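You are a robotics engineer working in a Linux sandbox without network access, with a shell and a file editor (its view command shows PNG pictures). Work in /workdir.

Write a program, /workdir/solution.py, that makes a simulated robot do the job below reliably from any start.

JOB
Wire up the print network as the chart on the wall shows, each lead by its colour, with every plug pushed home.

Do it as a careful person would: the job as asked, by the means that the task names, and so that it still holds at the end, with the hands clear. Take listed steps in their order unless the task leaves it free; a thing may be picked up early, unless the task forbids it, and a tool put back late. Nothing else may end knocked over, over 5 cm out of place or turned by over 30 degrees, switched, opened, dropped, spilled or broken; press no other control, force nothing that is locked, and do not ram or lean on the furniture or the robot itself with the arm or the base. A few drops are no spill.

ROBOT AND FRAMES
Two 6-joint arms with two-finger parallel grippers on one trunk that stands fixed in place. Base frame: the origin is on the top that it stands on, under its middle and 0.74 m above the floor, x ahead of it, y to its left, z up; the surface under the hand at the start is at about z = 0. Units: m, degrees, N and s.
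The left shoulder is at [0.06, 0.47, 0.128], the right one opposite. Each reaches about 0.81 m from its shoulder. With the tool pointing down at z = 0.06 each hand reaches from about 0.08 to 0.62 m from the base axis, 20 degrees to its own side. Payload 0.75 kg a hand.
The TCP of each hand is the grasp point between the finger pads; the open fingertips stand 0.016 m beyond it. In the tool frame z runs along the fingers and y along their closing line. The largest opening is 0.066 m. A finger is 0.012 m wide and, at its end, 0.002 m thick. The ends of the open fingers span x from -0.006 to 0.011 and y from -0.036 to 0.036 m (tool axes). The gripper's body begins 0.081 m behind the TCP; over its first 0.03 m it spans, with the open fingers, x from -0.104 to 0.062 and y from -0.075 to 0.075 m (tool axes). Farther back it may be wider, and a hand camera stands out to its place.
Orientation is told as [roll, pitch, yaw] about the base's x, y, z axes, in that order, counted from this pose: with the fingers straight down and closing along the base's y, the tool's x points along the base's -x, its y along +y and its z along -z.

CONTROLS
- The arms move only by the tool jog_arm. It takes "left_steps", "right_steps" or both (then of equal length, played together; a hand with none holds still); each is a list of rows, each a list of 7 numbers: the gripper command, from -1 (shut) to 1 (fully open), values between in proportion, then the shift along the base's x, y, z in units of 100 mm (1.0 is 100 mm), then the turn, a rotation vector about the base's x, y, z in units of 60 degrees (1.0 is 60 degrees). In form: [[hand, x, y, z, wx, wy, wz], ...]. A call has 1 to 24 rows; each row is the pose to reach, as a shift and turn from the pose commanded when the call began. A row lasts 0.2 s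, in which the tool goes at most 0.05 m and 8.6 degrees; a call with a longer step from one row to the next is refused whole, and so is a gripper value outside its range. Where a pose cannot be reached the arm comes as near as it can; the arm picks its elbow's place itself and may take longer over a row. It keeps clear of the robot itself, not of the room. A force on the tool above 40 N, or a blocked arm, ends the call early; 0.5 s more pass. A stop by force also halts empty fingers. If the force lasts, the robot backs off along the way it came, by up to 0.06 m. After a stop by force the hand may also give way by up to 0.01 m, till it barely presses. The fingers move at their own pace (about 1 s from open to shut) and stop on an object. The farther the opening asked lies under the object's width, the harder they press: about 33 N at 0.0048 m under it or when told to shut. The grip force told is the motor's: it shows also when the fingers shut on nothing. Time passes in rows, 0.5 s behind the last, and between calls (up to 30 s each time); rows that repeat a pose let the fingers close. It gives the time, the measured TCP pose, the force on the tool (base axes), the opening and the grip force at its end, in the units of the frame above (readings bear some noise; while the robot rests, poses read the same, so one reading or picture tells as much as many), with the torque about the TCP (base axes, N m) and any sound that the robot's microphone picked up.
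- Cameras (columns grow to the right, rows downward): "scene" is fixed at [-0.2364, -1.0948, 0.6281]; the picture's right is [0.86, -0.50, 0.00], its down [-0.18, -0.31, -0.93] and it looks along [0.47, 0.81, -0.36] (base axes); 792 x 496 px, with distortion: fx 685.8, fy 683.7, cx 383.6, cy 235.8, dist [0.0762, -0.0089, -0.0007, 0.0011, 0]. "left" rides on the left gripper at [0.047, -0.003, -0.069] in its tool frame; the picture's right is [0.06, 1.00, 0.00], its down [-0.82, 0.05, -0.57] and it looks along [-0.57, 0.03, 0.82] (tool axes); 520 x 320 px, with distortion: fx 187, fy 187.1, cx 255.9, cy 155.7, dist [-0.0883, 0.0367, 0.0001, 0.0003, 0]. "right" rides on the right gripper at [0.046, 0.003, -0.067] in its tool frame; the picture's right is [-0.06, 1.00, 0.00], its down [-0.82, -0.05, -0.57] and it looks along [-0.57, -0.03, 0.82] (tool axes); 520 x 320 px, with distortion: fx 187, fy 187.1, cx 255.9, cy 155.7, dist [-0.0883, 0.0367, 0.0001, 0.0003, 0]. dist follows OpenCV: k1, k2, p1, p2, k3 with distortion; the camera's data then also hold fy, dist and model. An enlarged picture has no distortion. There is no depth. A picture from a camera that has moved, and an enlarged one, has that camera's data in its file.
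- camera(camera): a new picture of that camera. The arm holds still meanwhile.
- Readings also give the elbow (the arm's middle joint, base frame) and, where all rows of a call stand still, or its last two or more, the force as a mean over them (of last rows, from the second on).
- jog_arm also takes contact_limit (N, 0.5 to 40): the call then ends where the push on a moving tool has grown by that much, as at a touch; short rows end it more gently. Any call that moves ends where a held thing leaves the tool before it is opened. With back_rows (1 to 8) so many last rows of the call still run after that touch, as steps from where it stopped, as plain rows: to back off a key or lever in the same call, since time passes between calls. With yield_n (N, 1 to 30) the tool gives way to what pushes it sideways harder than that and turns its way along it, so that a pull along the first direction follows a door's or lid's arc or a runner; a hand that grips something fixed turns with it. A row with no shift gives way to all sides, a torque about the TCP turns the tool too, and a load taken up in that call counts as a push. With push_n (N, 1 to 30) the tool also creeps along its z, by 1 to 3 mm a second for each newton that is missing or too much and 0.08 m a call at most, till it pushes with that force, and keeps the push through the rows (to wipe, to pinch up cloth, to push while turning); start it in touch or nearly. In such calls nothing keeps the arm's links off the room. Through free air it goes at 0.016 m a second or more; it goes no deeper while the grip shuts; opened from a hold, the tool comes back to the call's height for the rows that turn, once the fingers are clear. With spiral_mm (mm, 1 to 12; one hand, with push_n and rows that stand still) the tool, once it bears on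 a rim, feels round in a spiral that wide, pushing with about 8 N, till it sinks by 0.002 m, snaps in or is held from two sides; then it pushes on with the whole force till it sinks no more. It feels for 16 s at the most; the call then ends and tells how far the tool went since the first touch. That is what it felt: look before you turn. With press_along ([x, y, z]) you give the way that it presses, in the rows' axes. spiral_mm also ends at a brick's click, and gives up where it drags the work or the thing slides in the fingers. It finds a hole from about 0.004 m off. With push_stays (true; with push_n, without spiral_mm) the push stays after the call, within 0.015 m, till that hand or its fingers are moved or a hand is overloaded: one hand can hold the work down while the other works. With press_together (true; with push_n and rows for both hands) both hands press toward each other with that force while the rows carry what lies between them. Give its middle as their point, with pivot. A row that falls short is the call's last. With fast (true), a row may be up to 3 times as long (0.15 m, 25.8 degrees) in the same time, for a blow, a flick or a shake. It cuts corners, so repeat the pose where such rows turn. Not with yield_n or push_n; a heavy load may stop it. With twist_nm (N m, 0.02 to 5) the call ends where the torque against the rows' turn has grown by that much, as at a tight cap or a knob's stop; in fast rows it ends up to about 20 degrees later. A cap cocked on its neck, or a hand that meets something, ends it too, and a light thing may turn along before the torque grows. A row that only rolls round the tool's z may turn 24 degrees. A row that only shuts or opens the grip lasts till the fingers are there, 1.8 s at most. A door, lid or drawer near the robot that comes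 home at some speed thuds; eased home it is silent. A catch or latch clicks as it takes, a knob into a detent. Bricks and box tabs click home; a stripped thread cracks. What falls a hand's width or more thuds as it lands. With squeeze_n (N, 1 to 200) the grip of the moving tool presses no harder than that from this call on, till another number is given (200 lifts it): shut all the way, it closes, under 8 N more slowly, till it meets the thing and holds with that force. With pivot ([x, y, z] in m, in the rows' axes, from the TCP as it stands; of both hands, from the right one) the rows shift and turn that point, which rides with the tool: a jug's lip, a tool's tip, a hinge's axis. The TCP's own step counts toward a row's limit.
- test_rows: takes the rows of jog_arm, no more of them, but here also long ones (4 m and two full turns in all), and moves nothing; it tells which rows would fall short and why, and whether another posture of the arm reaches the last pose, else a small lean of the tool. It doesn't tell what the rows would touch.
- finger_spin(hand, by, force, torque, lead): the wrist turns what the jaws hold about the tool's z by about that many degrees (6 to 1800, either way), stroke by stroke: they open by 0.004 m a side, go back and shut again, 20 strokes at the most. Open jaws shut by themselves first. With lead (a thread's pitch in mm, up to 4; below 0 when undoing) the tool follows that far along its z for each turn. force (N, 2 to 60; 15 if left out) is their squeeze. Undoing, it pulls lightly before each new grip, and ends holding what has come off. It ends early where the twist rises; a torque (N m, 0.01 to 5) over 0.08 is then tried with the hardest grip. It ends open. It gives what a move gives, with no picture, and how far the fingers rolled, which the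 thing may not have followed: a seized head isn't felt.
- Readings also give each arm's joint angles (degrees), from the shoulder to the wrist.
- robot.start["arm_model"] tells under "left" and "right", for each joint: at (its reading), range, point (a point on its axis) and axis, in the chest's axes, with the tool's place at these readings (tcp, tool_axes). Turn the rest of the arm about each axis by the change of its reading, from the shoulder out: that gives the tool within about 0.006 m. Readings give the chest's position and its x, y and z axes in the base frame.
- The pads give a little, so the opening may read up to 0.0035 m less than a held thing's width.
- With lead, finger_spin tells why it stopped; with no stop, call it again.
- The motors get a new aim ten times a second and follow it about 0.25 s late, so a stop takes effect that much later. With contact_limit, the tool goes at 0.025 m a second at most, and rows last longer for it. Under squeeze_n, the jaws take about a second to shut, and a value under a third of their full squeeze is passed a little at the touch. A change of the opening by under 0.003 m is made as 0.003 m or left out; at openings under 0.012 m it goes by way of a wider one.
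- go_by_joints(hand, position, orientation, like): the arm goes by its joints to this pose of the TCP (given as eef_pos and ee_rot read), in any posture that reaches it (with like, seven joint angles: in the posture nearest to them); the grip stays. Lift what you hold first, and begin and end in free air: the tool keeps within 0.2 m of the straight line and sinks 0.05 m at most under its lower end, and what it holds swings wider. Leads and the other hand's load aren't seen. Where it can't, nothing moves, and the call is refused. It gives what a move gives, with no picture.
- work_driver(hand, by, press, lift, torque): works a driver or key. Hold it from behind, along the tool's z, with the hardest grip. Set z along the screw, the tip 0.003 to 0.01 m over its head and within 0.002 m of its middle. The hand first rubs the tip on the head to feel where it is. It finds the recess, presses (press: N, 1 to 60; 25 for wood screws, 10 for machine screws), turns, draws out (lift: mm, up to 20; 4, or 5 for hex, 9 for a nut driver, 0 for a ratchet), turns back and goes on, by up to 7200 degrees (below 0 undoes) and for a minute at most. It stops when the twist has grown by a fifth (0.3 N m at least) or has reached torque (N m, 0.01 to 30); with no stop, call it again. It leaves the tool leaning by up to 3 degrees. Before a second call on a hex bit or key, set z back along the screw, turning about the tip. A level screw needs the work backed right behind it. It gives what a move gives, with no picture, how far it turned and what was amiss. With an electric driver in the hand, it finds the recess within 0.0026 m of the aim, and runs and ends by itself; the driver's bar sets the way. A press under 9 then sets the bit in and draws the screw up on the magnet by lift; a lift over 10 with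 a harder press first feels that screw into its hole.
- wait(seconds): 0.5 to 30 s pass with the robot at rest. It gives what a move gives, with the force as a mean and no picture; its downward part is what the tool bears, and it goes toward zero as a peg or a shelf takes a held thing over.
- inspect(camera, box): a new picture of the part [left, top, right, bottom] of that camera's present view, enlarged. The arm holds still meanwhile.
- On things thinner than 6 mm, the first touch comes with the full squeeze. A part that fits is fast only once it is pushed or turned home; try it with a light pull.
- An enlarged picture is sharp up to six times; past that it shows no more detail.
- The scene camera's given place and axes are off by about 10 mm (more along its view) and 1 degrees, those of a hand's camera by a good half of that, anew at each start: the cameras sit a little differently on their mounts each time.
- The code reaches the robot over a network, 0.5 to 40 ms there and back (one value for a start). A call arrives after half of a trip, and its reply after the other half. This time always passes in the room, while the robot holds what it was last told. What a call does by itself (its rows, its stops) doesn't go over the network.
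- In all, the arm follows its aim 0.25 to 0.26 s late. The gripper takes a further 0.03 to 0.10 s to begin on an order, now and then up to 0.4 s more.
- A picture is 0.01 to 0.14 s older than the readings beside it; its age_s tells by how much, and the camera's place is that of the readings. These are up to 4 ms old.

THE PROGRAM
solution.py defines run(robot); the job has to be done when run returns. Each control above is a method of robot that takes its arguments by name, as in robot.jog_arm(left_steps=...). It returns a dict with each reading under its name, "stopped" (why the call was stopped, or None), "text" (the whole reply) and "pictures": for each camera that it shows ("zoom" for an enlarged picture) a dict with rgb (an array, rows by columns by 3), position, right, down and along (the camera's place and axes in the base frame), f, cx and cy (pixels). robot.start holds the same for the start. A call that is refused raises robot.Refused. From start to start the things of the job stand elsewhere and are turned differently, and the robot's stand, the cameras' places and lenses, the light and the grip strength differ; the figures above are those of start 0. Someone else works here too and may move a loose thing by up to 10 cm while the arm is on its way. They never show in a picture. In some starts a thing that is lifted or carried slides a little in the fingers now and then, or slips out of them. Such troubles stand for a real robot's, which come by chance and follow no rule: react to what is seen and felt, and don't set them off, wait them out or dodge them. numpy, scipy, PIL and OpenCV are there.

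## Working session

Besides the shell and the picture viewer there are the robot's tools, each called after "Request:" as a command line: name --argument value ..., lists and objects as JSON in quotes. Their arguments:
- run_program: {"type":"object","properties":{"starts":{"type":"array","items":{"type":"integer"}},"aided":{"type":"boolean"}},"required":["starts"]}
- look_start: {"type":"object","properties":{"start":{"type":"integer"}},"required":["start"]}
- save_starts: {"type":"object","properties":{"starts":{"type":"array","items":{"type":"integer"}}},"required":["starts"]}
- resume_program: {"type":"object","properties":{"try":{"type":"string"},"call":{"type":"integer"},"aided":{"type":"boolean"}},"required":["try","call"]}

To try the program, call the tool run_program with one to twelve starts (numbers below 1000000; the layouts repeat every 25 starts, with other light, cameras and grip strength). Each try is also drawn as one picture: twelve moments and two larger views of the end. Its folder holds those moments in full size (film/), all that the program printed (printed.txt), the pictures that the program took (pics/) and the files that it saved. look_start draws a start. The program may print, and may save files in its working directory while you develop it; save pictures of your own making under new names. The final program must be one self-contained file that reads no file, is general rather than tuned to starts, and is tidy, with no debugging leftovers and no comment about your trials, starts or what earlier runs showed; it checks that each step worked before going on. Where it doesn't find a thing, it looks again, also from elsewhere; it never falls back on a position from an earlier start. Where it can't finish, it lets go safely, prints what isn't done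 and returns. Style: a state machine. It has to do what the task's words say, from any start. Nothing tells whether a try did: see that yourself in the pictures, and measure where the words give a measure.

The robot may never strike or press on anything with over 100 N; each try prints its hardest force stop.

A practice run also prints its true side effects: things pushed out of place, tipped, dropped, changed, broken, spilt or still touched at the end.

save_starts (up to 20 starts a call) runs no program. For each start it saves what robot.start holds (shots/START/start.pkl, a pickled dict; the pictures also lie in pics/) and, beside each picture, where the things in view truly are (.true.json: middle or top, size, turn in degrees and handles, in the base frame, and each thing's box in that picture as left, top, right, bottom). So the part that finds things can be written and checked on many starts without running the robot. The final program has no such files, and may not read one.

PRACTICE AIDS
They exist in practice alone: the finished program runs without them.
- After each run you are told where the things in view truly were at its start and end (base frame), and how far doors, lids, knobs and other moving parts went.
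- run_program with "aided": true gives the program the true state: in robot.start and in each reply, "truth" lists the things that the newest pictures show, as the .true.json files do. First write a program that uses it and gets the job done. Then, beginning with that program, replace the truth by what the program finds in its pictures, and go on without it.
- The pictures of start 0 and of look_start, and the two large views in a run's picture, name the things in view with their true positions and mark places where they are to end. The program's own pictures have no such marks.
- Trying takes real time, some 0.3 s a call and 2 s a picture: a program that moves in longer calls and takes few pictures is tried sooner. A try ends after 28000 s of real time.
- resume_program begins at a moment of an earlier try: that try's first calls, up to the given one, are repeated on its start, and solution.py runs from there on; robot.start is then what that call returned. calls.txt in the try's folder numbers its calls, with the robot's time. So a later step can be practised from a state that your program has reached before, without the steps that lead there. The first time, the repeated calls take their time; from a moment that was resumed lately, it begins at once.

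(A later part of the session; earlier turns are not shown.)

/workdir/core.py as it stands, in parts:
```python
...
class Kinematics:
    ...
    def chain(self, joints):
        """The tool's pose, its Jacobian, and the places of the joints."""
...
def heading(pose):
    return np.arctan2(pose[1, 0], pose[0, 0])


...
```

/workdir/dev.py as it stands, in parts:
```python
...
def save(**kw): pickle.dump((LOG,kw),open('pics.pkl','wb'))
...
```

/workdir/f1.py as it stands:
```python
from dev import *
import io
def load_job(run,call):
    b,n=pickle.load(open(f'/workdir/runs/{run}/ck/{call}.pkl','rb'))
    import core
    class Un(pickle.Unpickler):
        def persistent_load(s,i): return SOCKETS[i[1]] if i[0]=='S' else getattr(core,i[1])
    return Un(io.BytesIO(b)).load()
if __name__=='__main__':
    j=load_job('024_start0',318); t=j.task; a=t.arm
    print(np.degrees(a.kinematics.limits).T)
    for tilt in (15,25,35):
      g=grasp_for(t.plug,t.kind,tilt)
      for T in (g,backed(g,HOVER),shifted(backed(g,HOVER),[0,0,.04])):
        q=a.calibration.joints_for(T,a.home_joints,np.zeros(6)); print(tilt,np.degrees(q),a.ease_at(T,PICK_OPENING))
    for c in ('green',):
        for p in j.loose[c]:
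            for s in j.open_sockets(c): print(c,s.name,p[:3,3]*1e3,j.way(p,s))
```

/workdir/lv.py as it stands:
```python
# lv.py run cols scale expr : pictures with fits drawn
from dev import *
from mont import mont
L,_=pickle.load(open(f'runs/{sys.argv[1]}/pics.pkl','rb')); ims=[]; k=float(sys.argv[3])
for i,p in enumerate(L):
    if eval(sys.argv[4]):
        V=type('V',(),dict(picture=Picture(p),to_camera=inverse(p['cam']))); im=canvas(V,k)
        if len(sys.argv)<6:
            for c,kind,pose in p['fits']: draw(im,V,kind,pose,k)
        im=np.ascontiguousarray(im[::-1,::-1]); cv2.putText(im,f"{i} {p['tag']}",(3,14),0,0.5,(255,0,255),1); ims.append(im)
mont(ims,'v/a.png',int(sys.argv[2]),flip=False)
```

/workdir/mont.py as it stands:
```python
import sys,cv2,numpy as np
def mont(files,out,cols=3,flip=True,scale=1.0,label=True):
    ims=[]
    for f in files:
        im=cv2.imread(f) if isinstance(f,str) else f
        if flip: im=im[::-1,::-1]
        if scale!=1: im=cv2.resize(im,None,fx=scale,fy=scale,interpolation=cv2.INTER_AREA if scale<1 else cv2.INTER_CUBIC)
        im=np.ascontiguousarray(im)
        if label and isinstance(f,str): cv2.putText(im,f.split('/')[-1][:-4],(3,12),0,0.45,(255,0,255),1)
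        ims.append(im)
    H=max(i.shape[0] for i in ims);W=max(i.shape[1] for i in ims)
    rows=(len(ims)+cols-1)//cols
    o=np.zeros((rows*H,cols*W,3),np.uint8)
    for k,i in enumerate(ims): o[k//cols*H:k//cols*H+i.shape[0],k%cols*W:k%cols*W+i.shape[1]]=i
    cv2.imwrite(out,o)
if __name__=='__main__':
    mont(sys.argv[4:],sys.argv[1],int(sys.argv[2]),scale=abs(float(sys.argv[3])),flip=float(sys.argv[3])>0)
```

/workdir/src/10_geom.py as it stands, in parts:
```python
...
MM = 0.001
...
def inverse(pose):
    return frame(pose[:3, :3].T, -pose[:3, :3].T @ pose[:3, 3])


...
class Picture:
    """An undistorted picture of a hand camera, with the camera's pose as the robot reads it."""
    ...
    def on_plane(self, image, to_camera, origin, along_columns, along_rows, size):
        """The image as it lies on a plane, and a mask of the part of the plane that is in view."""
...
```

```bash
            pose, score = max(guesses, key=lambda guess: guess[1] * (2 + self.trailing_cord(colour, guess[0])))
            if score < 0.7 * least:
                continue
            poses = [moved(pose, np.array([0, 0, 0, 0, 0, yaw])) for yaw in np.arange(-9, 10, 3) * DEG]
            pose, _ = self.best_match(colour, kind, poses, grid(*[np.arange(-2, 3)] * 2, [0]) * MM)
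            pose = self.refine(colour, kind, pose, pose, spread(np.array([3, 3, 1.5]), np.array([2, 3, 6])))
            score = self.plug_score(colour, kind, pose)
            if score > least and self.shows_plug(pose):
                found.append(Plug(pose, score))
        distinct = []
        for plug in sorted(found, key=lambda plug: -plug.score):
            if all(separation(plug.pose, other.pose) > 9 * MM for other in distinct):
                distinct.append(plug)
        return distinct
'''
s=s.replace('''            pose, _, fit = edge_step(picture, pose, points, normals, offsets, weights, prior, covariance,
                                     max(window, 1.5 * noise))
        return self.camera @ pose, np.mean(fit > 0.5)''','''            pose = edge_step(picture, pose, points, normals, offsets, weights, prior, covariance,
                             max(window, 1.5 * noise))[0]
        return self.camera @ pose''')
s=s.replace('''def separation(plug, other):''','''@dataclass(eq=False)
class Plug:
    """A plug as it was last seen, and how clearly."""
    pose: np.ndarray
    score: float


def separation(plug, other):''')
open(P,'w').write(s)
E
cat > src/45_chart.py <<'E'


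# ---------------------------------------------------------------------------------------------
# The chart. It draws the devices as they stand, with a square in the lead's colour for each socket.
# ---------------------------------------------------------------------------------------------

WALL = 0.17         # about how far the wall is behind the fronts


def colour_name(relative):
    """The lead's colour that is nearest to a colour given relative to white."""
    red, green, blue = relative
    if relative.max() < 0.33 or np.ptp(relative) < 0.25 * relative.max():
        return "black" if relative.mean() < 0.36 else "grey"
    hue = np.arctan2(1.732 * (green - blue), 2 * red - green - blue) / DEG
    return min(HUES, key=lambda name: abs((hue - HUES[name][0] + 180) % 360 - 180))


def terminal_colours(picture, camera):
    """The colours of the chart's squares that the picture shows, from left to right."""
    cell = 1.5 * MM
    flat, seen = picture.on_plane(picture.rgb, inverse(camera), [WALL, 0.6, 0.6], [0, -cell, 0], [0, 0, -cell],
                                  (880, 300))
    paper = cv2.morphologyEx(blurred(flat, 1.5), cv2.MORPH_CLOSE, np.ones((31, 31)))
    relative = blurred(flat, 0.7) / (paper + 1)
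    inked = cv2.morphologyEx((1 - relative.min(axis=2)) * seen, cv2.MORPH_OPEN, np.ones((9, 9)))
    _, _, boxes, middles = cv2.connectedComponentsWithStats(np.uint8(inked > 0.18))
    squares = middles[(boxes[:, 2:4].max(axis=1) < 26) & (np.ptp(boxes[:, 2:4], axis=1) < 6)]
    rows = [squares[np.abs(squares[:, 1] - row) < 7] for row in squares[:, 1]]
    return [colour_name(relative[row - 2:row + 3, column - 2:column + 3].mean(axis=(0, 1)))
            for column, row in sorted(np.int32(max(rows, key=len, default=[])).tolist())]


def is_wiring(colours):
    """Whether these colours, one for each socket, join the sockets in pairs of one kind."""
    pairs = Counter(zip(colours, (socket.kind for socket in SOCKETS)))
    return len(colours) == len(SOCKETS) and set(pairs.values()) == {2} and len(set(colours)) == len(pairs)
E
cat > src/70_job.py <<'E'


# ---------------------------------------------------------------------------------------------
# The job
# ---------------------------------------------------------------------------------------------

WIDE, NEAR, CLOSE = 320, 260, 220       # widths of the enlarged pictures, in the camera's pixels
OPENING = 26 * MM                       # wide enough for a plug, narrow enough for its neighbours
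HOVER = 45 * MM
GRIPS = np.array([4, 4, -1, 8]) * MM    # grasp points behind a plug's middle, for one try after another
AIMS = np.array([0.7, 0.7, 2.7, -1.3]) * MM         # heights above a socket's middle, likewise
PUSHES = ((10, 0, 0), (17, 0, 0), (18, 2, 0), (18, -2, 0), (18, 0, 1.5), (18, 0, -1.5),     # N, pitch, yaw
          (23, 3, 0), (23, -3, 0), (23, 0, 2.5), (23, 0, -2.5), (27, 1.5, 0), (27, -1.5, 0))
MOST_SETBACKS = 9                       # for one socket, or for all that belongs to no socket
SURVEY = [(-0.11, y) for y in (-0.38, -0.16, 0.06, 0.27)]


def heading(pose):
    return np.arctan2(pose[1, 0], pose[0, 0])


def backed(tool, distance):
    return tool @ frame(origin=(0, 0, -distance))


def home(socket):
    """The pose of a plug that is pushed home."""
    return shifted(socket.pose, [-BODY / 2 - 2 * MM, 0, 0])


def grasp_for(plug, kind, tilt, behind=GRIPS[0]):
    """The tool's pose for taking a plug, with the fingertips just above what it lies on."""
    rise = np.arcsin(plug[2, 0])
    rise *= abs(rise) > 5 * DEG
    height = SHAPES[kind].height / 2
    middle = [*plug[:2, 3], height if plug[2, 3] < height + 2.5 * MM else plug[2, 3]]
    level = frame(turn([0, 0, heading(plug)]) @ turn([0, -rise, 0]), middle)
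    reach = -(hand_points(0)[:4] @ tilted(tilt).T)[:, 2].min()
    return level @ frame(tilted(tilt), [-behind, 0, reach + MM - height])


@dataclass
class Task:
    """One plug on its way into one socket."""
    colour: str
    socket: Socket
    plug: Plug
    arm: Arm
    tilt: float
    direct: bool = True         # if not, it first has to be laid down somewhere handier
    held: np.ndarray = None     # its pose in the tool's frame
    entries: int = 0

    @property
    def kind(self):
        return self.socket.kind

    @property
    def shape(self):
        return SHAPES[self.kind]

    @property
    def gripped(self):
        return self.arm.opening == 0 and -3.5 * MM < self.arm.gap - self.shape.width < 1.5 * MM

    @property
    def tip_in_tool(self):
        return apply(self.held, self.shape.tip)

    @property
    def tip(self):
        """Where the plug's tip is, from the middle of the socket's mouth."""
        return apply(self.arm.tool, self.tip_in_tool) - self.socket.pose[:3, 3]

    def tool_at(self, depth, aside=(0, 0), pitch=0, yaw=0):
        """The tool's pose at which the plug's tip is this deep in its socket."""
        tip = self.socket.pose @ frame(turn([0, pitch * DEG, yaw * DEG]), [depth, *aside])
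        return tip @ frame(origin=-self.shape.tip) @ inverse(self.held)

    def check_grip(self):
        if not self.gripped:
            raise Setback("the fingers don't hold the plug")

    def press(self, force, pitch=0, yaw=0):
        goal = self.tool_at(self.tip[0] + np.sign(force) * MM, self.tip[1:], pitch, yaw)
        self.arm.press(goal, self.tip_in_tool, force)


class Job:
    """The state machine. Each state is a method that returns the next state, or None at the end."""

    def __init__(self, robot):
        self.troubles = Setback, robot.Refused
        self.left, self.right = Arm(robot, "left"), Arm(robot, "right")
        self.working = None
        self.calibrated = []
        self.wiring = {}                                    # socket: colour
        self.loose = {colour: [] for colour in COLOURS}     # the plugs on the table
        self.proud = {}                                     # socket: a plug that is in it, but not home
        self.seated = set()
        self.checked = set()
        self.setbacks = Counter()
        self.searches = 0
        self.task = None

    def run(self, state):
        while state is not None:
            try:
                state = self.step(state)
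            except self.troubles as trouble:
                state = self.after_setback(state, trouble)

    def step(self, state):
        return state()

    def after_setback(self, state, trouble):
        task = self.task
        print(f"{state.__name__}{f' ({task.socket.name})' if task else ''}: {trouble}")
        if state == self.finish:
            return None
        self.setbacks[task and task.socket] += 1
        if self.setbacks[None] > MOST_SETBACKS:
            return self.finish
        if task is None or state == self.release:
            self.task = None
            return self.choose
        if task.held is None or task.arm.gap < 2 * MM or state in (self.withdraw, self.put_down):
            return self.release
        return self.withdraw if state in (self.enter, self.push) else self.put_down

    # Looking

    def park(self, arm):
        arm.travel(inverse(arm.calibration.row()) @ frame(tilted(0), [0.34, 0.42 * arm.side, 0.21]))

    def use(self, arm):
        if self.working is not arm:
            self.park(self.left if arm is self.right else self.right)
            self.working = arm
        return arm

    def look(self, target, width, held=(), sockets=()):
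        """A view from where the working arm is. It shows no plugged-in plug but those in `sockets`."""
        def hulls(among):
            return [hull for socket in among for hull in SHAPES[socket.kind].hulls(home(socket))]

        return self.working.look(target, width, hulls({*self.seated, *self.proud} - {*sockets}),
                                 [*held, *hulls(sockets)])

    def face(self, target, distance, below, tilts, yaws=(0, 20, -20, 40, -40)):
        """Turns a hand's camera on the target. Returns whether an arm could."""
        arms = [self.left, self.right] if target[1] > -0.06 else [self.right, self.left]
        if abs(target[1] + 0.06) < 0.08:
            arms.sort(key=lambda arm: arm is not self.working)
        for arm in arms:
            pose = arm.viewpoint(target, distance, below, tilts, yaws)
            if pose is not None:
                with suppress(Unreachable):
                    self.use(arm).travel(pose, FULL_GAP)
                    return True
        return False

    def open_sockets(self, colour):
        return [socket for socket in SOCKETS
                if self.wiring[socket] == colour and socket not in self.seated and socket not in self.proud]

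    def missing(self):
        """The open sockets of the leads that have a plug whose place is not known."""
        return [socket for colour, plugs in self.loose.items() for socket in self.open_sockets(colour)
                if len(plugs) < len(self.open_sockets(colour)) and self.setbacks[socket] < MOST_SETBACKS]

    def note_plugs(self, view, colour):
        """Brings the list of a colour's loose plugs up to date, and returns the ones in view."""
        sockets = self.open_sockets(colour)
        least = 0.35 if self.searches < 2 else 0.22
        seen = view.loose_plugs(colour, sockets[0].kind, least)[:len(sockets)] if sockets else []
        kept = [plug for plug in self.loose[colour] if not view.shows_plug(plug.pose)
                and all(separation(plug.pose, other.pose) > 12 * MM for other in seen)]
        self.loose[colour] = sorted(seen + kept, key=lambda plug: -plug.score - 0.25 * (plug in seen))[:len(sockets)]
        return seen

    def look_at_table(self, x, y, distance=0.3, yaws=(0, 20, -20, 40, -40)):
        if self.face(np.array([x, y, 0]), distance, 23, (10, 0, -10, 20), yaws):
            view = self.look(np.array([x + 0.02, y, 0]), WIDE)
            for colour in COLOURS:
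                self.note_plugs(view, colour)

    def find_held(self, pitches, reach):
        """Fits the plug in the hand to a new picture. Returns its pose in the tool's frame, how well
        that matches, and how well the pose known so far matches."""
        task, arm = self.task, self.task.arm
        expected = arm.tool @ task.held
        view = self.look(apply(expected, [5 * MM, 0, 5 * MM]), CLOSE, held=task.shape.hulls(expected))
        expected = arm.tool @ task.held
        poses = [expected @ frame(turn([0, pitch * DEG, 0])) for pitch in pitches]
        shifts = grid(np.arange(-reach, reach + 1), [0], np.arange(-reach, reach + 1)) * MM @ expected[:3, :3].T
        start, best = view.best_match(task.colour, task.kind, poses, shifts)
        level, score = view.best_match(task.colour, task.kind, poses[:1], shifts[np.abs(shifts).max(axis=1) < 3.5 * MM])
        start, prior = (level, expected) if score > best - 0.08 else (start, start)
        pose = view.refine(task.colour, task.kind, start, prior, spread(np.array([2, 0.4, 1.5]), np.array([0.7, 2.5, 0.7])))
        return inverse(arm.tool) @ pose, *(view.match(task.colour, task.kind, p)[0] for p in (pose, expected))

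    def find_in_socket(self, view, socket):
        colour = self.wiring[socket]
        start, _ = view.best_match(colour, socket.kind, [home(socket)], grid(np.arange(-12, 3.1, 0.5), [0], [0]) * MM)
        pose = view.refine(colour, socket.kind, start, start, spread(np.array([2, 0.7, 0.3]), 1))
        return Plug(pose, view.match(colour, socket.kind, pose)[0])

    # Planning

    def way(self, plug, socket):
        """The arm and the tilt that best take a plug at this pose to a socket, or None."""
        options = []
        for arm in (self.left, self.right):
            for tilt in (30, 35, 25, 40, 20, 45, 15, 50):
                ease = arm.ease_at(grasp_for(home(socket), socket.kind, tilt), OPENING)
                if ease > 0.3:
                    ease = min(ease, 0.2 + self.ease_of_pick(arm, plug, socket.kind, tilt))
                if ease > 0.3:
                    options.append((ease - abs(tilt - 30) / 60 + 0.1 * (arm is self.working), arm, tilt))
                if ease >= 1:
                    break
        return max(options, key=lambda option: option[0])[1:] if options else None

    @staticmethod
    def ease_of_pick(arm, plug, kind, tilt):
        grasp = grasp_for(plug, kind, tilt)
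        return min(arm.ease_at(pose, OPENING) for pose in (grasp, backed(grasp, HOVER)))

    def handy_spot(self, task, near):
        """A free place on the table, near a point, from which a plug can go to its socket."""
        others = [plug.pose for plugs in self.loose.values() for plug in plugs if plug is not task.plug]
        spots = [frame(turn([0, 0, yaw * DEG]), [x, near[1] + y, task.shape.height / 2])
                 for x, y, yaw in grid([-0.1, -0.14, -0.18], np.arange(-0.12, 0.13, 0.03), [0, 20, -20])]

        def cost(spot):
            crowding = sum(ramp(separation(spot, other), 0.035, 0.015) for other in others)
            crowding += sum(ramp(abs(spot[1, 3] - socket.y), 0.03, 0.01) / 10 for socket in self.seated)
            return crowding + np.linalg.norm(spot[:2, 3] - near[:2]) + abs(heading(spot)) / 10

        return next((spot for spot in sorted(spots, key=cost)
                     if self.ease_of_pick(task.arm, spot, task.kind, task.tilt) > 0.3 and self.way(spot, task.socket)), None)

    def task_for(self, plug, socket):
        colour, way = self.wiring[socket], self.way(plug.pose, socket)
        if way is not None:
            return Task(colour, socket, plug, *way)
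        picks = [(self.ease_of_pick(arm, plug.pose, socket.kind, tilt) - abs(tilt - 15) / 100, arm, tilt)
                 for arm in (self.left, self.right) for tilt in range(-20, 61, 10)]
        ease, arm, tilt = max(picks, key=lambda pick: pick[0])
        return Task(colour, socket, plug, arm, tilt, direct=False) if ease > -0.3 and socket not in self.proud else None

    def cost(self, plug, socket):
        """Low for what is best done now. A plugged-in lead hangs over what lies before its socket."""
        colour = self.wiring[socket]
        cost = abs(plug.pose[1, 3] - socket.y) - 0.3 * (len(self.open_sockets(colour)) == 1)
        cost += 0.5 * max(0, self.setbacks[socket] - 2) + 2 * (len(self.loose[colour]) < len(self.open_sockets(colour)))
        for other in (other for plugs in self.loose.values() for other in plugs if other is not plug):
            aside = np.abs(apply(other.pose, SPINE[3:])[:, 1] - socket.y).min()
            cost += ramp(aside, 0.035, 0.015) * (3 if other.pose[0, 3] > -0.08 else 1)
        return cost

    def pairs(self):
        """The plugs that are not home yet, each with its socket, the most pressing first."""
        pairs = []
        for colour, plugs in self.loose.items():
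            sockets, plugs = self.open_sockets(colour), sorted(plugs, key=lambda plug: -plug.pose[1, 3])
            if len(plugs) == 1:
                sockets.sort(key=lambda socket: abs(socket.y - plugs[0].pose[1, 3]))
            pairs += zip(plugs, sockets)
        pairs = [(plug, socket) for socket, plug in self.proud.items()] + sorted(pairs, key=lambda pair: self.cost(*pair))
        return [(plug, socket) for plug, socket in pairs if self.setbacks[socket] < MOST_SETBACKS]

    # States

    def choose(self):
        if len(self.calibrated) < 2:
            return self.calibrate
        if not self.wiring:
            return self.read_chart
        for plug, socket in self.pairs():
            self.task = self.task_for(plug, socket)
            if self.task is not None:
                return self.approach
        if self.missing() and self.searches < 5:
            return self.search
        return self.check if self.seated - self.checked else self.finish

    def calibrate(self):
        """Finds where one hand's camera sits, and where the row is as that arm reads it."""
        arm = self.use(self.right if self.calibrated else self.left)
        calibration, tries = arm.calibration, self.setbacks[None]
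        base = inverse(calibration.row())
        arm.travel(base @ frame(tilted(-10, 15 * (tries % 3) * arm.side), [0.30 - 0.02 * (tries % 4), 0.22 * arm.side, 0.17]), 0.03)
        tool, share = fit_fingers(arm.picture(arm.tool[:3, 3], NEAR), arm.gap, arm.stated_mount)
        if share < 0.6 - 0.05 * tries:
            raise Setback("the fingers' outline does not match")
        calibration.tool_in_camera, calibration.camera_in_tool = tool, inverse(tool)
        arm.travel(base @ frame(tilted(25), [0.33 - 0.02 * (tries % 2), (0.15 + 0.04 * (tries % 3)) * arm.side, 0.17]), FULL_GAP)
        if not self.look(apply(arm.camera, [0, -0.02, 0.1]), NEAR).landmarks:
            raise Setback("the devices are not in view")
        inner, outer = (0, 0.23) if arm is self.left else (-0.17, -0.43)
        landmarks = []
        for y, distance, tilts, yaws in ((inner, 0.16, (35, 25, 45), (0, 15, 30)), (outer, 0.17, (15, 25), (-15, 0)),
                                         (inner, 0.2, (25, 35, 15), (15, 30, 0))):
            pose = arm.viewpoint(np.array([0, y, 0.05]), distance, 3, tilts, yaws)
            if pose is not None:
                arm.travel(pose)
                landmarks.append(self.look(np.array([0, y, 0.04]), NEAR).landmarks)
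        if sum(count > 300 for count in landmarks) < 2:
            arm.calibration = Calibration(arm.kinematics, arm.stated_mount)
            raise Setback("the fronts do not match")
        self.calibrated.append(arm)
        return self.choose

    def read_chart(self):
        """Each hand reads its half of the chart, counting from its own end."""
        half, tries, colours = len(SOCKETS) // 2, self.setbacks[None], {}
        for arm, y in ((self.right, -0.27), (self.left, 0.15)):
            target = np.array([WALL, y + 0.03 * arm.side * (tries % 3), 0.33 + 0.04 * (0, 1, -1)[tries // 3 % 3]])
            pose = arm.viewpoint(target, 0.42, 22, (75, 70, 80, 65), (0, 15, -15))
            if pose is None:
                raise Unreachable("no view of the chart")
            self.use(arm).travel(pose, FULL_GAP)
            view = self.look(target, WIDE)
            colours[arm] = terminal_colours(view.picture, view.camera)
        colours = colours[self.left][:half] + colours[self.right][-half:]
        if not is_wiring(colours):
            raise Setback(f"the chart reads as {colours}")
        self.wiring = dict(zip(SOCKETS, colours))
        return self.survey

    def survey(self):
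        for spot in SURVEY[::-1]:
            self.look_at_table(*spot)
        return self.choose

    def search(self):
        """Looks for a missing plug from other places and sides, outward from its socket."""
        socket = self.missing()[0]
        yaws = np.roll((0, 25, -25, 40, -40), -self.searches)
        self.searches += 1
        for x, y in grid([-0.07, -0.16, -0.26], [0, 0.13, -0.13, 0.26, -0.26]):
            if socket in self.missing() and -0.56 < socket.y + y < 0.45:
                self.look_at_table(x, socket.y + y, 0.24, yaws)
        return self.choose

    def grasp_pose(self):
        task = self.task
        return grasp_for(task.plug.pose, task.kind, task.tilt, GRIPS[self.setbacks[task.socket] % len(GRIPS)])

    def approach(self):
        """Brings the open hand over the plug and makes sure, from close by, how it lies."""
        task, arm = self.task, self.use(self.task.arm)
        hover = backed(self.grasp_pose(), HOVER)
        arm.opening = OPENING
        arm.travel(arm.first_reachable(shifted(hover, [0, 0, 0.04]), hover))
        for _ in range(3):
            arm.move(backed(self.grasp_pose(), HOVER), rest=1)
            was = task.plug.pose
            if task.socket in self.proud:
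                seen = [self.find_in_socket(self.look(was[:3, 3], NEAR, sockets=[task.socket]), task.socket)]
            else:
                seen = self.note_plugs(self.look(was[:3, 3], NEAR), task.colour)
            task.plug = min(seen, key=lambda plug: np.linalg.norm(plug.pose[:3, 3] - was[:3, 3]), default=task.plug)
            change = between(was, task.plug.pose)
            change = max(np.linalg.norm(change[:2]) / (10 * MM), abs(change[5]) / (12 * DEG))
            if not seen or change > 3:
                break
            if change < 1:
                return self.grasp
        raise Setback("the plug is not where it was")

    def grasp(self):
        task, arm, goal = self.task, self.task.arm, self.grasp_pose()
        arm.move(backed(goal, 18 * MM), stride=0.015)
        for _ in range(3):
            arm.move(goal, stride=0.012)
            error = np.linalg.norm(between(arm.tool, goal)[:3] * [0.7, 0.7, 1.5])
            if error < 1.8 * MM:
                break
        if error > 7 * MM:
            raise Setback("the fingers don't get down beside the plug")
        arm.grip(0)
        task.check_grip()
        held = inverse(arm.tool) @ task.plug.pose
        axis = unit(held[:3, 0] * [1, 0, 1])
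        task.held = frame(np.column_stack([axis, [0, 1, 0], np.cross(axis, [0, 1, 0])]), held[:3, 3] * [1, 0, 1])
        self.loose[task.colour] = [plug for plug in self.loose[task.colour] if plug is not task.plug]
        arm.snapped = False
        return self.push if self.proud.pop(task.socket, None) else self.lift

    def lift(self):
        """Draws the plug out from under the row of sockets before it goes up."""
        task, arm = self.task, self.task.arm
        back = min(0, -0.09 - arm.tool[0, 3])
        out = arm.first_reachable(*(shifted(arm.tool, [back * share, 0, 0.055]) for share in (1, 0.6, 0.3)), backed(arm.tool, HOVER))
        arm.move(shifted(arm.tool, [0, 0, 0.012]), shifted(out, [0, 0, 0.02 + arm.tool[2, 3] - out[2, 3]]), out, stride=0.015)
        task.check_grip()
        return self.examine if task.direct else self.put_down

    def examine(self):
        """Measures how the plug sits in the fingers, before its socket and against the bare table."""
        task, arm = self.task, self.task.arm
        before = task.tool_at(-0.08, (0, 0.018))
        arm.travel(arm.first_reachable(*(moved(before, np.array([0, 0, 0, 0, dip * DEG, 0])) for dip in (22, 14, 7)),
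                                       task.tool_at(-0.05, (0, 0.018))))
        task.check_grip()
        held, score, _ = self.find_held((0, -4, 4, -8, 8, -13, 13, -19, 19, -26, 26), 9)
        if score < 0.4:
            raise Setback("the plug does not show between the fingers")
        task.held = held
        seated = task.tool_at(task.shape.nose_length - 2 * MM)
        fingertips = apply(seated @ frame(), hand_points(task.shape.width)[:4])
        if arm.ease_at(seated, OPENING) < 0 or fingertips[:, 0].max() > -2 * MM \
                or fingertips[:, 2].min() > task.socket.pose[2, 3] + 0.5 * MM:
            raise Setback("the plug has slid too far in the fingers")
        return self.align

    def align(self):
        """Brings the tip to the socket along the camera's line of sight, where a picture errs least."""
        task, arm = self.task, self.task.arm
        sight = (task.tool_at(0) @ inverse(arm.calibration.tool_in_camera))[:3, 3] - task.socket.pose[:3, 3]

        def aside(depth):
            return sight[1:] / sight[0] * depth + [0, AIMS[task.entries]]

        arm.travel(task.tool_at(-0.04, aside(-0.04)))
        arm.move(task.tool_at(-14 * MM, aside(-14 * MM)), stride=0.009, rest=1)
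        task.check_grip()
        held, score, before = self.find_held((0, -4, 4, -8, 8, -13, 13), 6)
        if score > max(0.7, before + 0.2):
            task.held = held
        for _ in range(8):
            depth = task.tip[0]
            if depth > -1.5 * MM or (depth > -3.5 * MM and np.linalg.norm(task.tip[1:] - aside(-MM)) < 0.8 * MM):
                break
            depth = min(0.55 * depth, -2 * MM)
            arm.edge_forward(task.tool_at(depth, aside(depth)), task.tip_in_tool)
        return self.enter

    def enter(self):
        task, arm = self.task, self.task.arm
        arm.snapped = False
        sank = arm.feel_for_hole(4 if task.entries else 3)
        task.check_grip()
        return self.push if sank or arm.snapped or task.tip[0] > 3 * MM else self.withdraw

    def push(self):
        """Pushes harder and harder, rocking the plug so that it can't jam, until it snaps home."""
        task, arm = self.task, self.task.arm
        deepest = task.tip[0] + 10 * MM
        for push in PUSHES:
            if arm.snapped or task.tip[0] > deepest or not task.gripped:
                break
            task.press(*push)
        arm.relax()
        if not arm.snapped:
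            return self.withdraw
        self.seated.add(task.socket)
        return self.release

    def withdraw(self):
        """Pulls lightly. A plug that stays in its socket is left there, to be looked at."""
        task, arm = self.task, self.task.arm
        task.press(-9)
        if task.tip[0] > 3 * MM:
            arm.relax()
            self.seated.add(task.socket)
            self.setbacks[task.socket] += 1
            return self.release
        arm.move(task.tool_at(-0.04, (0, 0.01)), stride=0.012)
        task.entries += 1
        if task.entries < len(AIMS):
            return self.examine
        self.setbacks[task.socket] += 1
        return self.put_down

    def put_down(self):
        task, arm = self.task, self.task.arm
        spot = self.handy_spot(task, arm.tool[:3, 3])
        if spot is None:
            raise Setback("no place to lay the plug down")
        goal = shifted(grasp_for(spot, task.kind, task.tilt), [0, 0, 3 * MM])
        arm.travel(backed(goal, HOVER))
        arm.move(goal, stride=0.012, rest=1)
        task.plug = Plug(spot, 0)
        self.setbacks[task.socket] += not task.direct
        return self.release

    def release(self):
        """Lets go and backs away, then looks how the plugs lie that this may have moved."""
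        task, arm = self.task, self.task.arm
        places = [task.socket.y, *(plug.pose[1, 3] for plug in self.loose[task.colour])]
        if task.socket not in self.seated:
            places = [arm.tool[1, 3], task.plug.pose[1, 3]]
        arm.grip(OPENING)
        clear = backed(arm.tool, 0.035)
        arm.move(clear, arm.first_reachable(shifted(clear, [-0.02, 0, 0.04]), shifted(clear, [0, 0, 0.03]), clear), stride=0.015)
        self.task = None
        if self.open_sockets(task.colour):
            self.look_at_table(-0.11, np.mean(places))
        return self.choose

    def check(self):
        """Looks from above whether the plugs of a few neighbouring sockets are home."""
        waiting = sorted(self.seated - self.checked, key=lambda socket: -socket.y)
        sockets = [socket for socket in waiting if waiting[0].y - socket.y < 0.14]
        target = np.array([-0.02, (sockets[0].y + sockets[-1].y) / 2, SOCKET_HEIGHT * MM])
        sightings = {socket: [] for socket in sockets}
        for distance, tilts in ((0.2, (0, 10, -10, 20)), (0.17, (15, 25, 5))):
            if self.face(target, distance, 16, tilts):
                view = self.look(target, NEAR, sockets=sockets)
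                for socket in sockets:
                    plug = self.find_in_socket(view, socket)
                    sightings[socket].append(plug)
                    if plug.score > 0.3 and plug.pose[0, 3] > home(socket)[0, 3] - 3 * MM:
                        self.checked.add(socket)
            if self.checked.issuperset(sockets):
                break
        for socket in set(sockets) - self.checked:
            self.seated.remove(socket)
            self.setbacks[socket] += 2
            plug = max(sightings[socket], key=lambda plug: plug.score, default=None)
            if plug and plug.score > 0.3:
                self.proud[socket] = plug
        return self.choose

    def finish(self):
        for socket in SOCKETS:
            if socket not in self.checked:
                print(f"Not done: no {self.wiring.get(socket, 'known')} plug is home in {socket.name}.")
        for arm in (self.left, self.right):
            if arm.opening < OPENING:
                arm.grip(OPENING)
            self.park(arm)


def run(robot):
    job = Job(robot)
    job.run(job.choose)
E
python3 - <<'E'
def sub(path,old,new,count=1):
    s=open(path).read(); assert old in s,(path,old); open(path,'w').write(s.replace(old,new,count))
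A='/workdir/src/50_arm.py'
sub(A,'''    def __init__(self, kinematics, camera_in_tool, tool_in_camera):
        self.kinematics = kinematics
        self.camera_in_tool, self.tool_in_camera = camera_in_tool, tool_in_camera''','''    def __init__(self, kinematics, tool_in_camera):
        self.kinematics = kinematics
        self.tool_in_camera, self.camera_in_tool = tool_in_camera, inverse(tool_in_camera)''')
sub(A,'''        stated = inverse(self.read_pose) @ whole.read_pose
        self.calibration = Calibration(self.kinematics, stated, inverse(stated))''','''        self.stated_mount = inverse(whole.read_pose) @ self.read_pose
        self.calibration = Calibration(self.kinematics, self.stated_mount)''')
S='/workdir/shim.py'
sub(S,"_LOG[-1]['fits'].append((colour,kind,r[0]))","_LOG[-1]['fits'].append((colour,kind,r))")
sub(S,"plug=t.plug,","plug=t.plug.pose,")
s=open(S).read()
a=s.index("_wrap(Job,'measure_held'"); b=s.index("def _name(")
s=s[:a]+'''_wrap(Job,'find_held',lambda j,r,*a,**k:_p('    held',_e(frame(tilted(j.task.tilt))@r[0]),'%.2f was %.2f'%r[1:],_e(frame(tilted(j.task.tilt))@j.task.held)[[0,2,4]],'gap %.1f'%(j.task.arm.gap*1e3),j.task.arm.reading('grasp_force')))
_wrap(Job,'find_in_socket',lambda j,r,v,s:_p('    INSOCKET',s.name,'out %.1f score %.2f'%((home(s)[0,3]-r.pose[0,3])*1e3,r.score)))
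_wrap(Job,'after_setback',lambda j,r,s,t:_p('  !! SETBACK',s.__name__,j.task and j.task.socket.name,type(t).__name__,str(t)[:150],'->',r and r.__name__))
_ff=fit_fingers
def fit_fingers(*a): r=_ff(*a); _p('    fingers %.2f'%r[1]); return r
_tc=terminal_colours
def terminal_colours(*a): r=_tc(*a); _p('    chart',' '.join(r)); return r
'''+s[b:]
s=s.replace("t.tilt,_e(t.plug))","t.tilt,'' if t.direct else 'INDIRECT',_e(t.plug.pose),'%.2f'%t.plug.score)")
s=s.replace("'%.0f,%.0f,%.0f'%tuple(_e(p)[[0,1,5]]) for p in v","'%.0f,%.0f,%.0f,%.1f'%(*_e(p.pose)[[0,1,5]],p.score) for p in v")
s=s.replace("state=job.calibrate","state=job.choose")
s=s.replace("_S['state'] in ('align','enter','push','feel')","_S['state'] in ('align','enter','push','withdraw')")
s=s.replace("""    try: b=_pk(job)
    finally:
""","""    tr,job.troubles=job.troubles,None
    try: b=_pk(job)
    finally:
        job.troubles=tr
""")
s=s.replace("            for a in (job.left,job.right): a.robot=R\n","            for a in (job.left,job.right): a.robot=R\n            job.troubles=Setback,robot.Refused\n")
s=s.replace("    if n=='choose' and len(job.seated)>=_CFG.get('limit',99): raise _Done\n","    if n=='choose' and len(job.seated)>=_CFG.get('limit',99) or n==_CFG.get('until') or _S['calls']>_CFG.get('calls',1200): raise _Done\n")
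s=s.replace("""def _play1(a,aims,*x,**k):
    q0,a0=a.joints,a.aim; r=_play0(a,aims,*x,**k)
""","""def _play1(a,aims,*x,**k):
    q0,a0=a.joints,a.aim
    try: r=_play0(a,aims,*x,**k)
    except Setback: _play(a,'x',aims); raise
""")
s=s.replace("_p('END',_S.get('t'),_S['calls'],'seated',len(job.seated))","_p('END',_S.get('t'),_S['calls'],'seated',len(job.seated),'checked',len(job.checked))")
open(S,'w').write(s)
E
cat > t8.py <<'E'
from dev import *
L,_=pickle.load(open('runs/024_start0/pics.pkl','rb'))
for i in (67,66,41,8,9):
    V=view_of(L[i]); t=time.time()
    print(i,[(c,[(np.round(p.pose[:2,3]*1e3).tolist(),round(np.degrees(heading(p.pose))),round(float(p.score),2)) for p in r]) for c in COLOURS for r in [V.loose_plugs(c,KIND[c])] if r],time.time()-t)
E
echo '{"until":"survey"}' > cfg.json; python3 build.py shim.py && python3 t8.py
```

```text
67 [('red', [([-89.0, -259.0], 39, 0.88)])] 0.2112267017364502
66 [('red', [([-89.0, -259.0], 38, 0.98), ([-3.0, -453.0], -4, 0.54)]), ('yellow', [([3.0, 85.0], -5, 0.49)]), ('green', [([-44.0, -62.0], 18, 1.0), ([-56.0, -37.0], 3, 0.98)]), ('grey', [([-25.0, -170.0], 16, 0.56)])] 0.6767628192901611
41 [('black', [([-93.0, 367.0], 56, 0.9), ([-26.0, 261.0], 20, 0.78)])] 0.2606217861175537
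8 [('red', [([-110.0, -313.0], -15, 0.99), ([-96.0, -261.0], -15, 0.99)]), ('orange', [([-30.0, -392.0], -39, 0.96), ([-64.0, -434.0], -39, 0.94)]), ('grey', [([-37.0, -148.0], -16, 0.66), ([-54.0, -199.0], -20, 0.59)])] 0.39108872413635254
9 [('red', [([-96.0, -260.0], -15, 0.99), ([-110.0, -312.0], -15, 0.98)]), ('orange', [([-29.0, -391.0], -39, 0.96)]), ('yellow', [([-40.0, 45.0], 11, 0.98)]), ('green', [([-44.0, -62.0], 18, 0.99), ([-56.0, -36.0], 3, 0.98)]), ('grey', [([-38.0, -149.0], -18, 0.64), ([-54.0, -200.0], -18, 0.6)])] 0.6970343589782715
```

Request:
run_program --starts '[7]'

```text
start 7: the program ran to its end; ended at 41 s after 27 calls; force stops 0; side effects: none; picture: runs/028_start7/film.png
truly, at the start (base frame, m): black usb lead middle [0.352, 0.425, 0.003]; black usb plug middle [0.462, 0.384, 0.006], turned -124.0 degrees; black usb plug middle [0.432, 0.339, 0.006], turned -124.0 degrees; blue network lead middle [0.328, 0.185, 0.003]; blue network plug middle [0.42, 0.261, 0.007], turned -64.0 degrees; blue network plug middle [0.444, 0.212, 0.007], turned -64.0 degrees; yellow network lead middle [0.338, 0.09, 0.003]; yellow network plug middle [0.443, 0.147, 0.007], turned -75.0 degrees; yellow network plug middle [0.458, 0.095, 0.007], turned -75.0 degrees; green network lead middle [0.353, -0.051, 0.003]; green network plug middle [0.459, 0.003, 0.007], turned -75.0 degrees; green network plug middle [0.473, -0.048, 0.007], turned -80.0 degrees; grey usb lead middle [0.287, -0.091, 0.004]; grey usb plug middle [0.405, -0.09, 0.007], turned -106.0 degrees; grey usb plug middle [0.39, -0.153, 0.006], turned -105.0 degrees; red power lead middle [0.345, -0.225, 0.003]
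truly, at the end (base frame, m): black usb lead middle [0.352, 0.425, 0.003]; black usb plug middle [0.462, 0.384, 0.006], turned -124.0 degrees; black usb plug middle [0.432, 0.339, 0.006], turned -124.0 degrees; blue network lead middle [0.328, 0.185, 0.003]; blue network plug middle [0.42, 0.261, 0.007], turned -64.0 degrees; blue network plug middle [0.444, 0.212, 0.007], turned -64.0 degrees; yellow network lead middle [0.338, 0.09, 0.003]; yellow network plug middle [0.443, 0.147, 0.007], turned -75.0 degrees; yellow network plug middle [0.458, 0.095, 0.007], turned -75.0 degrees; green network lead middle [0.353, -0.051, 0.003]; green network plug middle [0.459, 0.003, 0.007], turned -75.0 degrees; green network plug middle [0.473, -0.048, 0.007], turned -80.0 degrees; grey usb lead middle [0.287, -0.091, 0.004]; grey usb plug middle [0.405, -0.09, 0.007], turned -106.0 degrees; grey usb plug middle [0.39, -0.153, 0.006], turned -105.0 degrees; red power lead middle [0.345, -0.225, 0.003]
```

```bash
cd /workdir && cat runs/028_start7/log.txt | cut -c1-160 | tail -14; python3 lv.py 028_start7 2 1 'p["tag"]=="read_chart"'
```

```text
    fingers 0.96
    pic 4 marks 1976 1976 [-37.3  11.5  -1.9  -0.4   0.3  -0.1] chi 0
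    pic 5 marks 1518 1518 [ 0.6  0.2 -0.3  0.  -0.2  0.1] chi 0
    pic 6 marks 854 854 [-1.4  0.6 -0.1  0.3  0.4  0.2] chi 2
    pic 7 marks 1534 1534 [-0.3 -0.7 -0.4 -0.1  0.1  0.1] chi 1
  loose 
  choose #22 t=30.2
  read_chart #22 t=30.2
    pic 8 marks 0 0 [0. 0. 0. 0. 0. 0.] chi 0
    chart yellow blue green green grey red grey orange red orange
    #26 tool [-165.5  140.4  372.4] F [-2.5  6.5 -3.4] gap 66.1 the left upper arm leant on something, up to 9 N
    pic 9 marks 0 0 [0. 0. 0. 0. 0. 0.] chi 0
    chart black black blue yellow yellow blue green green grey red
END 41.0 27 seated 0 checked 0
```

View /workdir/v/a.png

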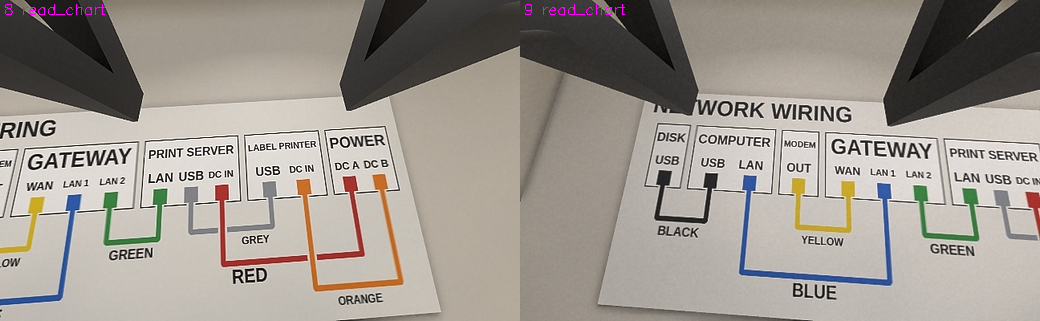

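```bash
cd /workdir && cat > f3.py <<'E'
from f1 import *
j=load_job('028_start7',22); M=pickle.load(open('runs/028_start7/moves.pkl','rb'))
for m in M[-4:]:
    a=j.left if m['hand']=='left' else j.right
    print(m['hand'],m['call'],len(m['aims']))
    for q in [m['q0'],*m['aims'][::3],m['q']]:
        T,_,P=a.kinematics.chain(q); print('  ',np.degrees(q).round(0),'elbow',P[2].round(3),'wrist',P[4].round(3),'tcp',T[:3,3].round(3))
print(j.left.kinematics.points, j.left.calibration.state[:3])
E
python3 f3.py | tail -28; grep -h "leant\|hit \|bump" runs/*/log.txt runs/*/printed.txt | cut -c1-200 | head
```

```text
   [ 55.  -2. 106. -40.  50.  64.] elbow [ 0.09 -0.43  0.43] wrist [ 0.26 -0.19  0.36] tcp [ 0.39 -0.17  0.21]
   [ 61. -10. 109. -56.  57.  77.] elbow [ 0.06 -0.47  0.43] wrist [ 0.2  -0.21  0.39] tcp [ 0.37 -0.19  0.28]
   [ 68. -16. 109. -70.  67.  85.] elbow [ 0.05 -0.49  0.43] wrist [ 0.16 -0.22  0.42] tcp [ 0.35 -0.21  0.36]
   [ 70. -16. 107. -75.  69.  86.] elbow [ 0.05 -0.49  0.43] wrist [ 0.15 -0.21  0.43] tcp [ 0.35 -0.21  0.38]
right 25 17
   [ 70. -16. 107. -75.  69.  86.] elbow [ 0.05 -0.49  0.43] wrist [ 0.15 -0.21  0.43] tcp [ 0.35 -0.21  0.38]
   [ 68. -19. 109. -70.  68.  82.] elbow [ 0.04 -0.51  0.43] wrist [ 0.16 -0.23  0.43] tcp [ 0.35 -0.23  0.37]
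   [ 60. -24. 110. -52.  66.  69.] elbow [ 0.03 -0.53  0.43] wrist [ 0.18 -0.27  0.45] tcp [ 0.35 -0.27  0.34]
   [ 48. -26. 111. -33.  67.  53.] elbow [ 0.01 -0.53  0.42] wrist [ 0.21 -0.31  0.45] tcp [ 0.34 -0.3   0.31]
   [ 34. -25. 110. -16.  71.  36.] elbow [ 0.   -0.51  0.43] wrist [ 0.25 -0.34  0.45] tcp [ 0.35 -0.34  0.28]
   [ 21. -21. 109.  -5.  78.  21.] elbow [ 0.01 -0.49  0.43] wrist [ 0.29 -0.38  0.44] tcp [ 0.34 -0.38  0.24]
   [ 10. -14. 108.  -0.  85.  10.] elbow [ 0.05 -0.47  0.43] wrist [ 0.34 -0.42  0.41] tcp [ 0.34 -0.42  0.21]
   [ 10. -14. 107.   0.  86.  11.] elbow [ 0.04 -0.47  0.43] wrist [ 0.34 -0.42  0.42] tcp [ 0.34 -0.42  0.22]
left 26 16
   [ 10. -14. 106.   4.  88.   9.] elbow [0.05 0.47 0.43] wrist [0.34 0.42 0.42] tcp [0.34 0.41 0.22]
   [ 14. -17. 107.   2.  85.  13.] elbow [0.03 0.48 0.43] wrist [0.32 0.41 0.43] tcp [0.34 0.39 0.23]
   [ 27. -22. 108.  -6.  76.  27.] elbow [0.01 0.5  0.43] wrist [0.28 0.36 0.45] tcp [0.34 0.35 0.26]
   [ 41. -24. 108. -21.  70.  44.] elbow [0.01 0.51 0.43] wrist [0.23 0.32 0.46] tcp [0.34 0.31 0.29]
   [ 55. -21. 107. -40.  68.  62.] elbow [0.03 0.51 0.43] wrist [0.2  0.27 0.45] tcp [0.35 0.27 0.31]
   [ 64. -16. 105. -59.  69.  77.] elbow [0.05 0.49 0.43] wrist [0.18 0.22 0.44] tcp [0.35 0.23 0.34]
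   [ 68. -12. 104. -72.  71.  85.] elbow [0.06 0.47 0.43] wrist [0.17 0.19 0.42] tcp [0.36 0.2  0.36]
   [ 69. -12. 104. -72.  70.  85.] elbow [0.06 0.47 0.43] wrist [0.17 0.2  0.42] tcp [0.36 0.2  0.36]
[[0.06 0.47 0.08]
 [0.06 0.47 0.13]
 [0.14 0.37 0.4 ]
 [0.26 0.22 0.45]
 [0.33 0.14 0.47]
 [0.32 0.14 0.37]] [0.53 0.06 0.02]
    #26 tool [-165.5  140.4  372.4] F [-2.5  6.5 -3.4] gap 66.1 the left upper arm leant on something, up to 9 N
the left upper arm leant on something, up to 47 N
dict_keys(['stopped', 'text', 't', 'left_eef_pos', 'left_ee_rot', 'left_force', 'left_torque', 'left_finger_gap', 'left_grasp_force', 'left_joint angles', 'left_elbow', 'right_eef_pos', 'right_ee_rot'
```

```bash
cd /workdir && ls runs/028_start7/film/ && python3 -c "
from PIL import Image
import glob
f=sorted(glob.glob('runs/028_start7/film/*'))
ims=[Image.open(x).convert('RGB') for x in f[-3:-1]]
print([i.size for i in ims])
W=sum(i.size[0] for i in ims); o=Image.new('RGB',(W,ims[0].size[1])); x=0
for i in ims: o.paste(i,(x,0)); x+=i.size[0]
o.thumbnail((1300,600)); o.save('v/a.png')"
```

```text
00_0s.png
01_7s.png
02_7s.png
03_12s.png
04_18s.png
05_18s.png
06_25s.png
07_25s.png
08_30s.png
09_37s.png
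10_37s.png
11_41s.png
[(640, 400), (640, 400)]
```

View /workdir/v/a.png

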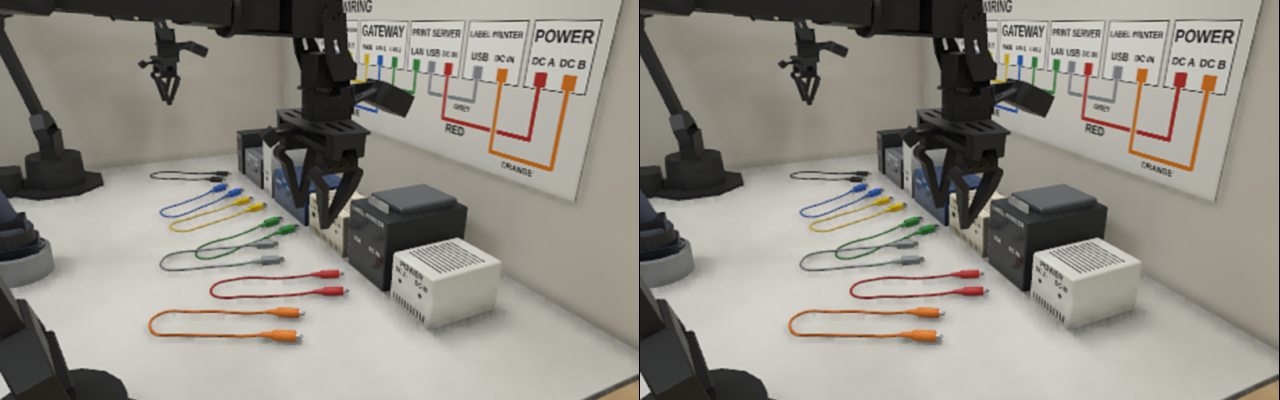

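```bash
cd /workdir && grep -l "leant" runs/*/printed.txt; grep -h -B3 -A12 "leant on something, up to 47" runs/*/printed.txt | grep -i "joint angles\|leant" | cut -c1-150 | head; cat > f4.py <<'E'
from dev import *
import glob
ims=[]
for d in sorted(glob.glob('runs/02[0-4]_start*')):
    try: L,_=pickle.load(open(d+'/pics.pkl','rb'))
    except Exception as e: continue
    best=None
    for p in L:
        if p.get('hand')!='left' or 'row' not in p or 'cam' not in p: continue
        cam=p['row']@p['cam']
        flat,seen=Picture(p).on_plane(np.float32(p['rgb']),inverse(cam),[0.55,0.68,0],[0,-MM,0],[-2*MM,0,0],(180,150))
        if best is None or seen.sum()>best[0]: best=(seen.sum(),flat*seen[...,None])
    if best:
        im=np.ascontiguousarray(np.uint8(best[1])); 
        for y in (0.58,0.6,0.62): cv2.line(im,(int((0.68-y)*1000),0),(int((0.68-y)*1000),12),(255,0,0),1); cv2.line(im,(int((0.68-y)*1000),138),(int((0.68-y)*1000),150),(255,0,0),1)
        cv2.putText(im,d[-7:],(90,14),0,0.45,(255,0,255),1); ims.append(im)
from PIL import Image
Image.fromarray(np.hstack(ims[:8])).save('v/a.png')
E
python3 f4.py
```

```text
runs/003_start0/printed.txt
right_joint angles: [50.4, 7.2, 0.0, 77.4, 0.0, 96.3, 50.1]
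the left upper arm leant on something, up to 47 N
dict_keys(['stopped', 'text', 't', 'left_eef_pos', 'left_ee_rot', 'left_force', 'left_torque', 'left_finger_gap', 'left_grasp_force', 'left_joint angl
```

View /workdir/v/a.png

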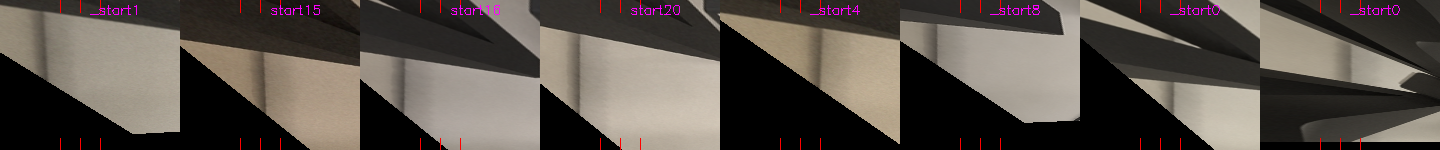

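```bash
cd /workdir && cat > f4.py <<'E'
from dev import *
import glob
for d in sorted(glob.glob('runs/02[0-4]_start*')):
    try: L,_=pickle.load(open(d+'/pics.pkl','rb'))
    except Exception as e: continue
    best=None
    for p in L:
        if p.get('hand')!='left' or 'row' not in p or 'cam' not in p or p['cam'][2,3]<0.2: continue
        flat,seen=Picture(p).on_plane(np.float32(p['rgb']).mean(2),inverse(p['cam']),[0.0,0.60,0],[0,-MM,0],[-2*MM,0,0],(120,120))
        ok=seen[:,30:90].all(1)&(flat[:,85]>100)&(flat[:,32]>80)
        if best is None or ok.sum()>best[0]: best=(ok.sum(),flat[ok].mean(0) if ok.any() else None,p)
    if best and best[0]: print(d,best[0],'edge at',600-30-np.argmin(best[1][30:90]),'row',best[2]['row'][:2,3],np.degrees(heading(best[2]['row'])))
E
python3 f4.py
```

```text
runs/020_start1 34 edge at 540 row [0.52 0.1 ] 2.3544188692071546
runs/021_start15 34 edge at 551 row [0.42 0.05] -0.16899830065341873
runs/021_start16 26 edge at 544 row [0.42 0.09] -0.21773325199227805
runs/021_start20 29 edge at 543 row [0.42 0.1 ] 0.13834541461669725
runs/021_start4 35 edge at 545 row [0.47 0.04] -1.131489411377839
runs/021_start8 20 edge at 543 row [0.52 0.1 ] 0.4371304270645239
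runs/022_start0 8 edge at 544 row [0.42 0.04] -0.2449975906349617
runs/024_start0 49 edge at 543 row [0.42 0.05] -0.1265955676404326
```

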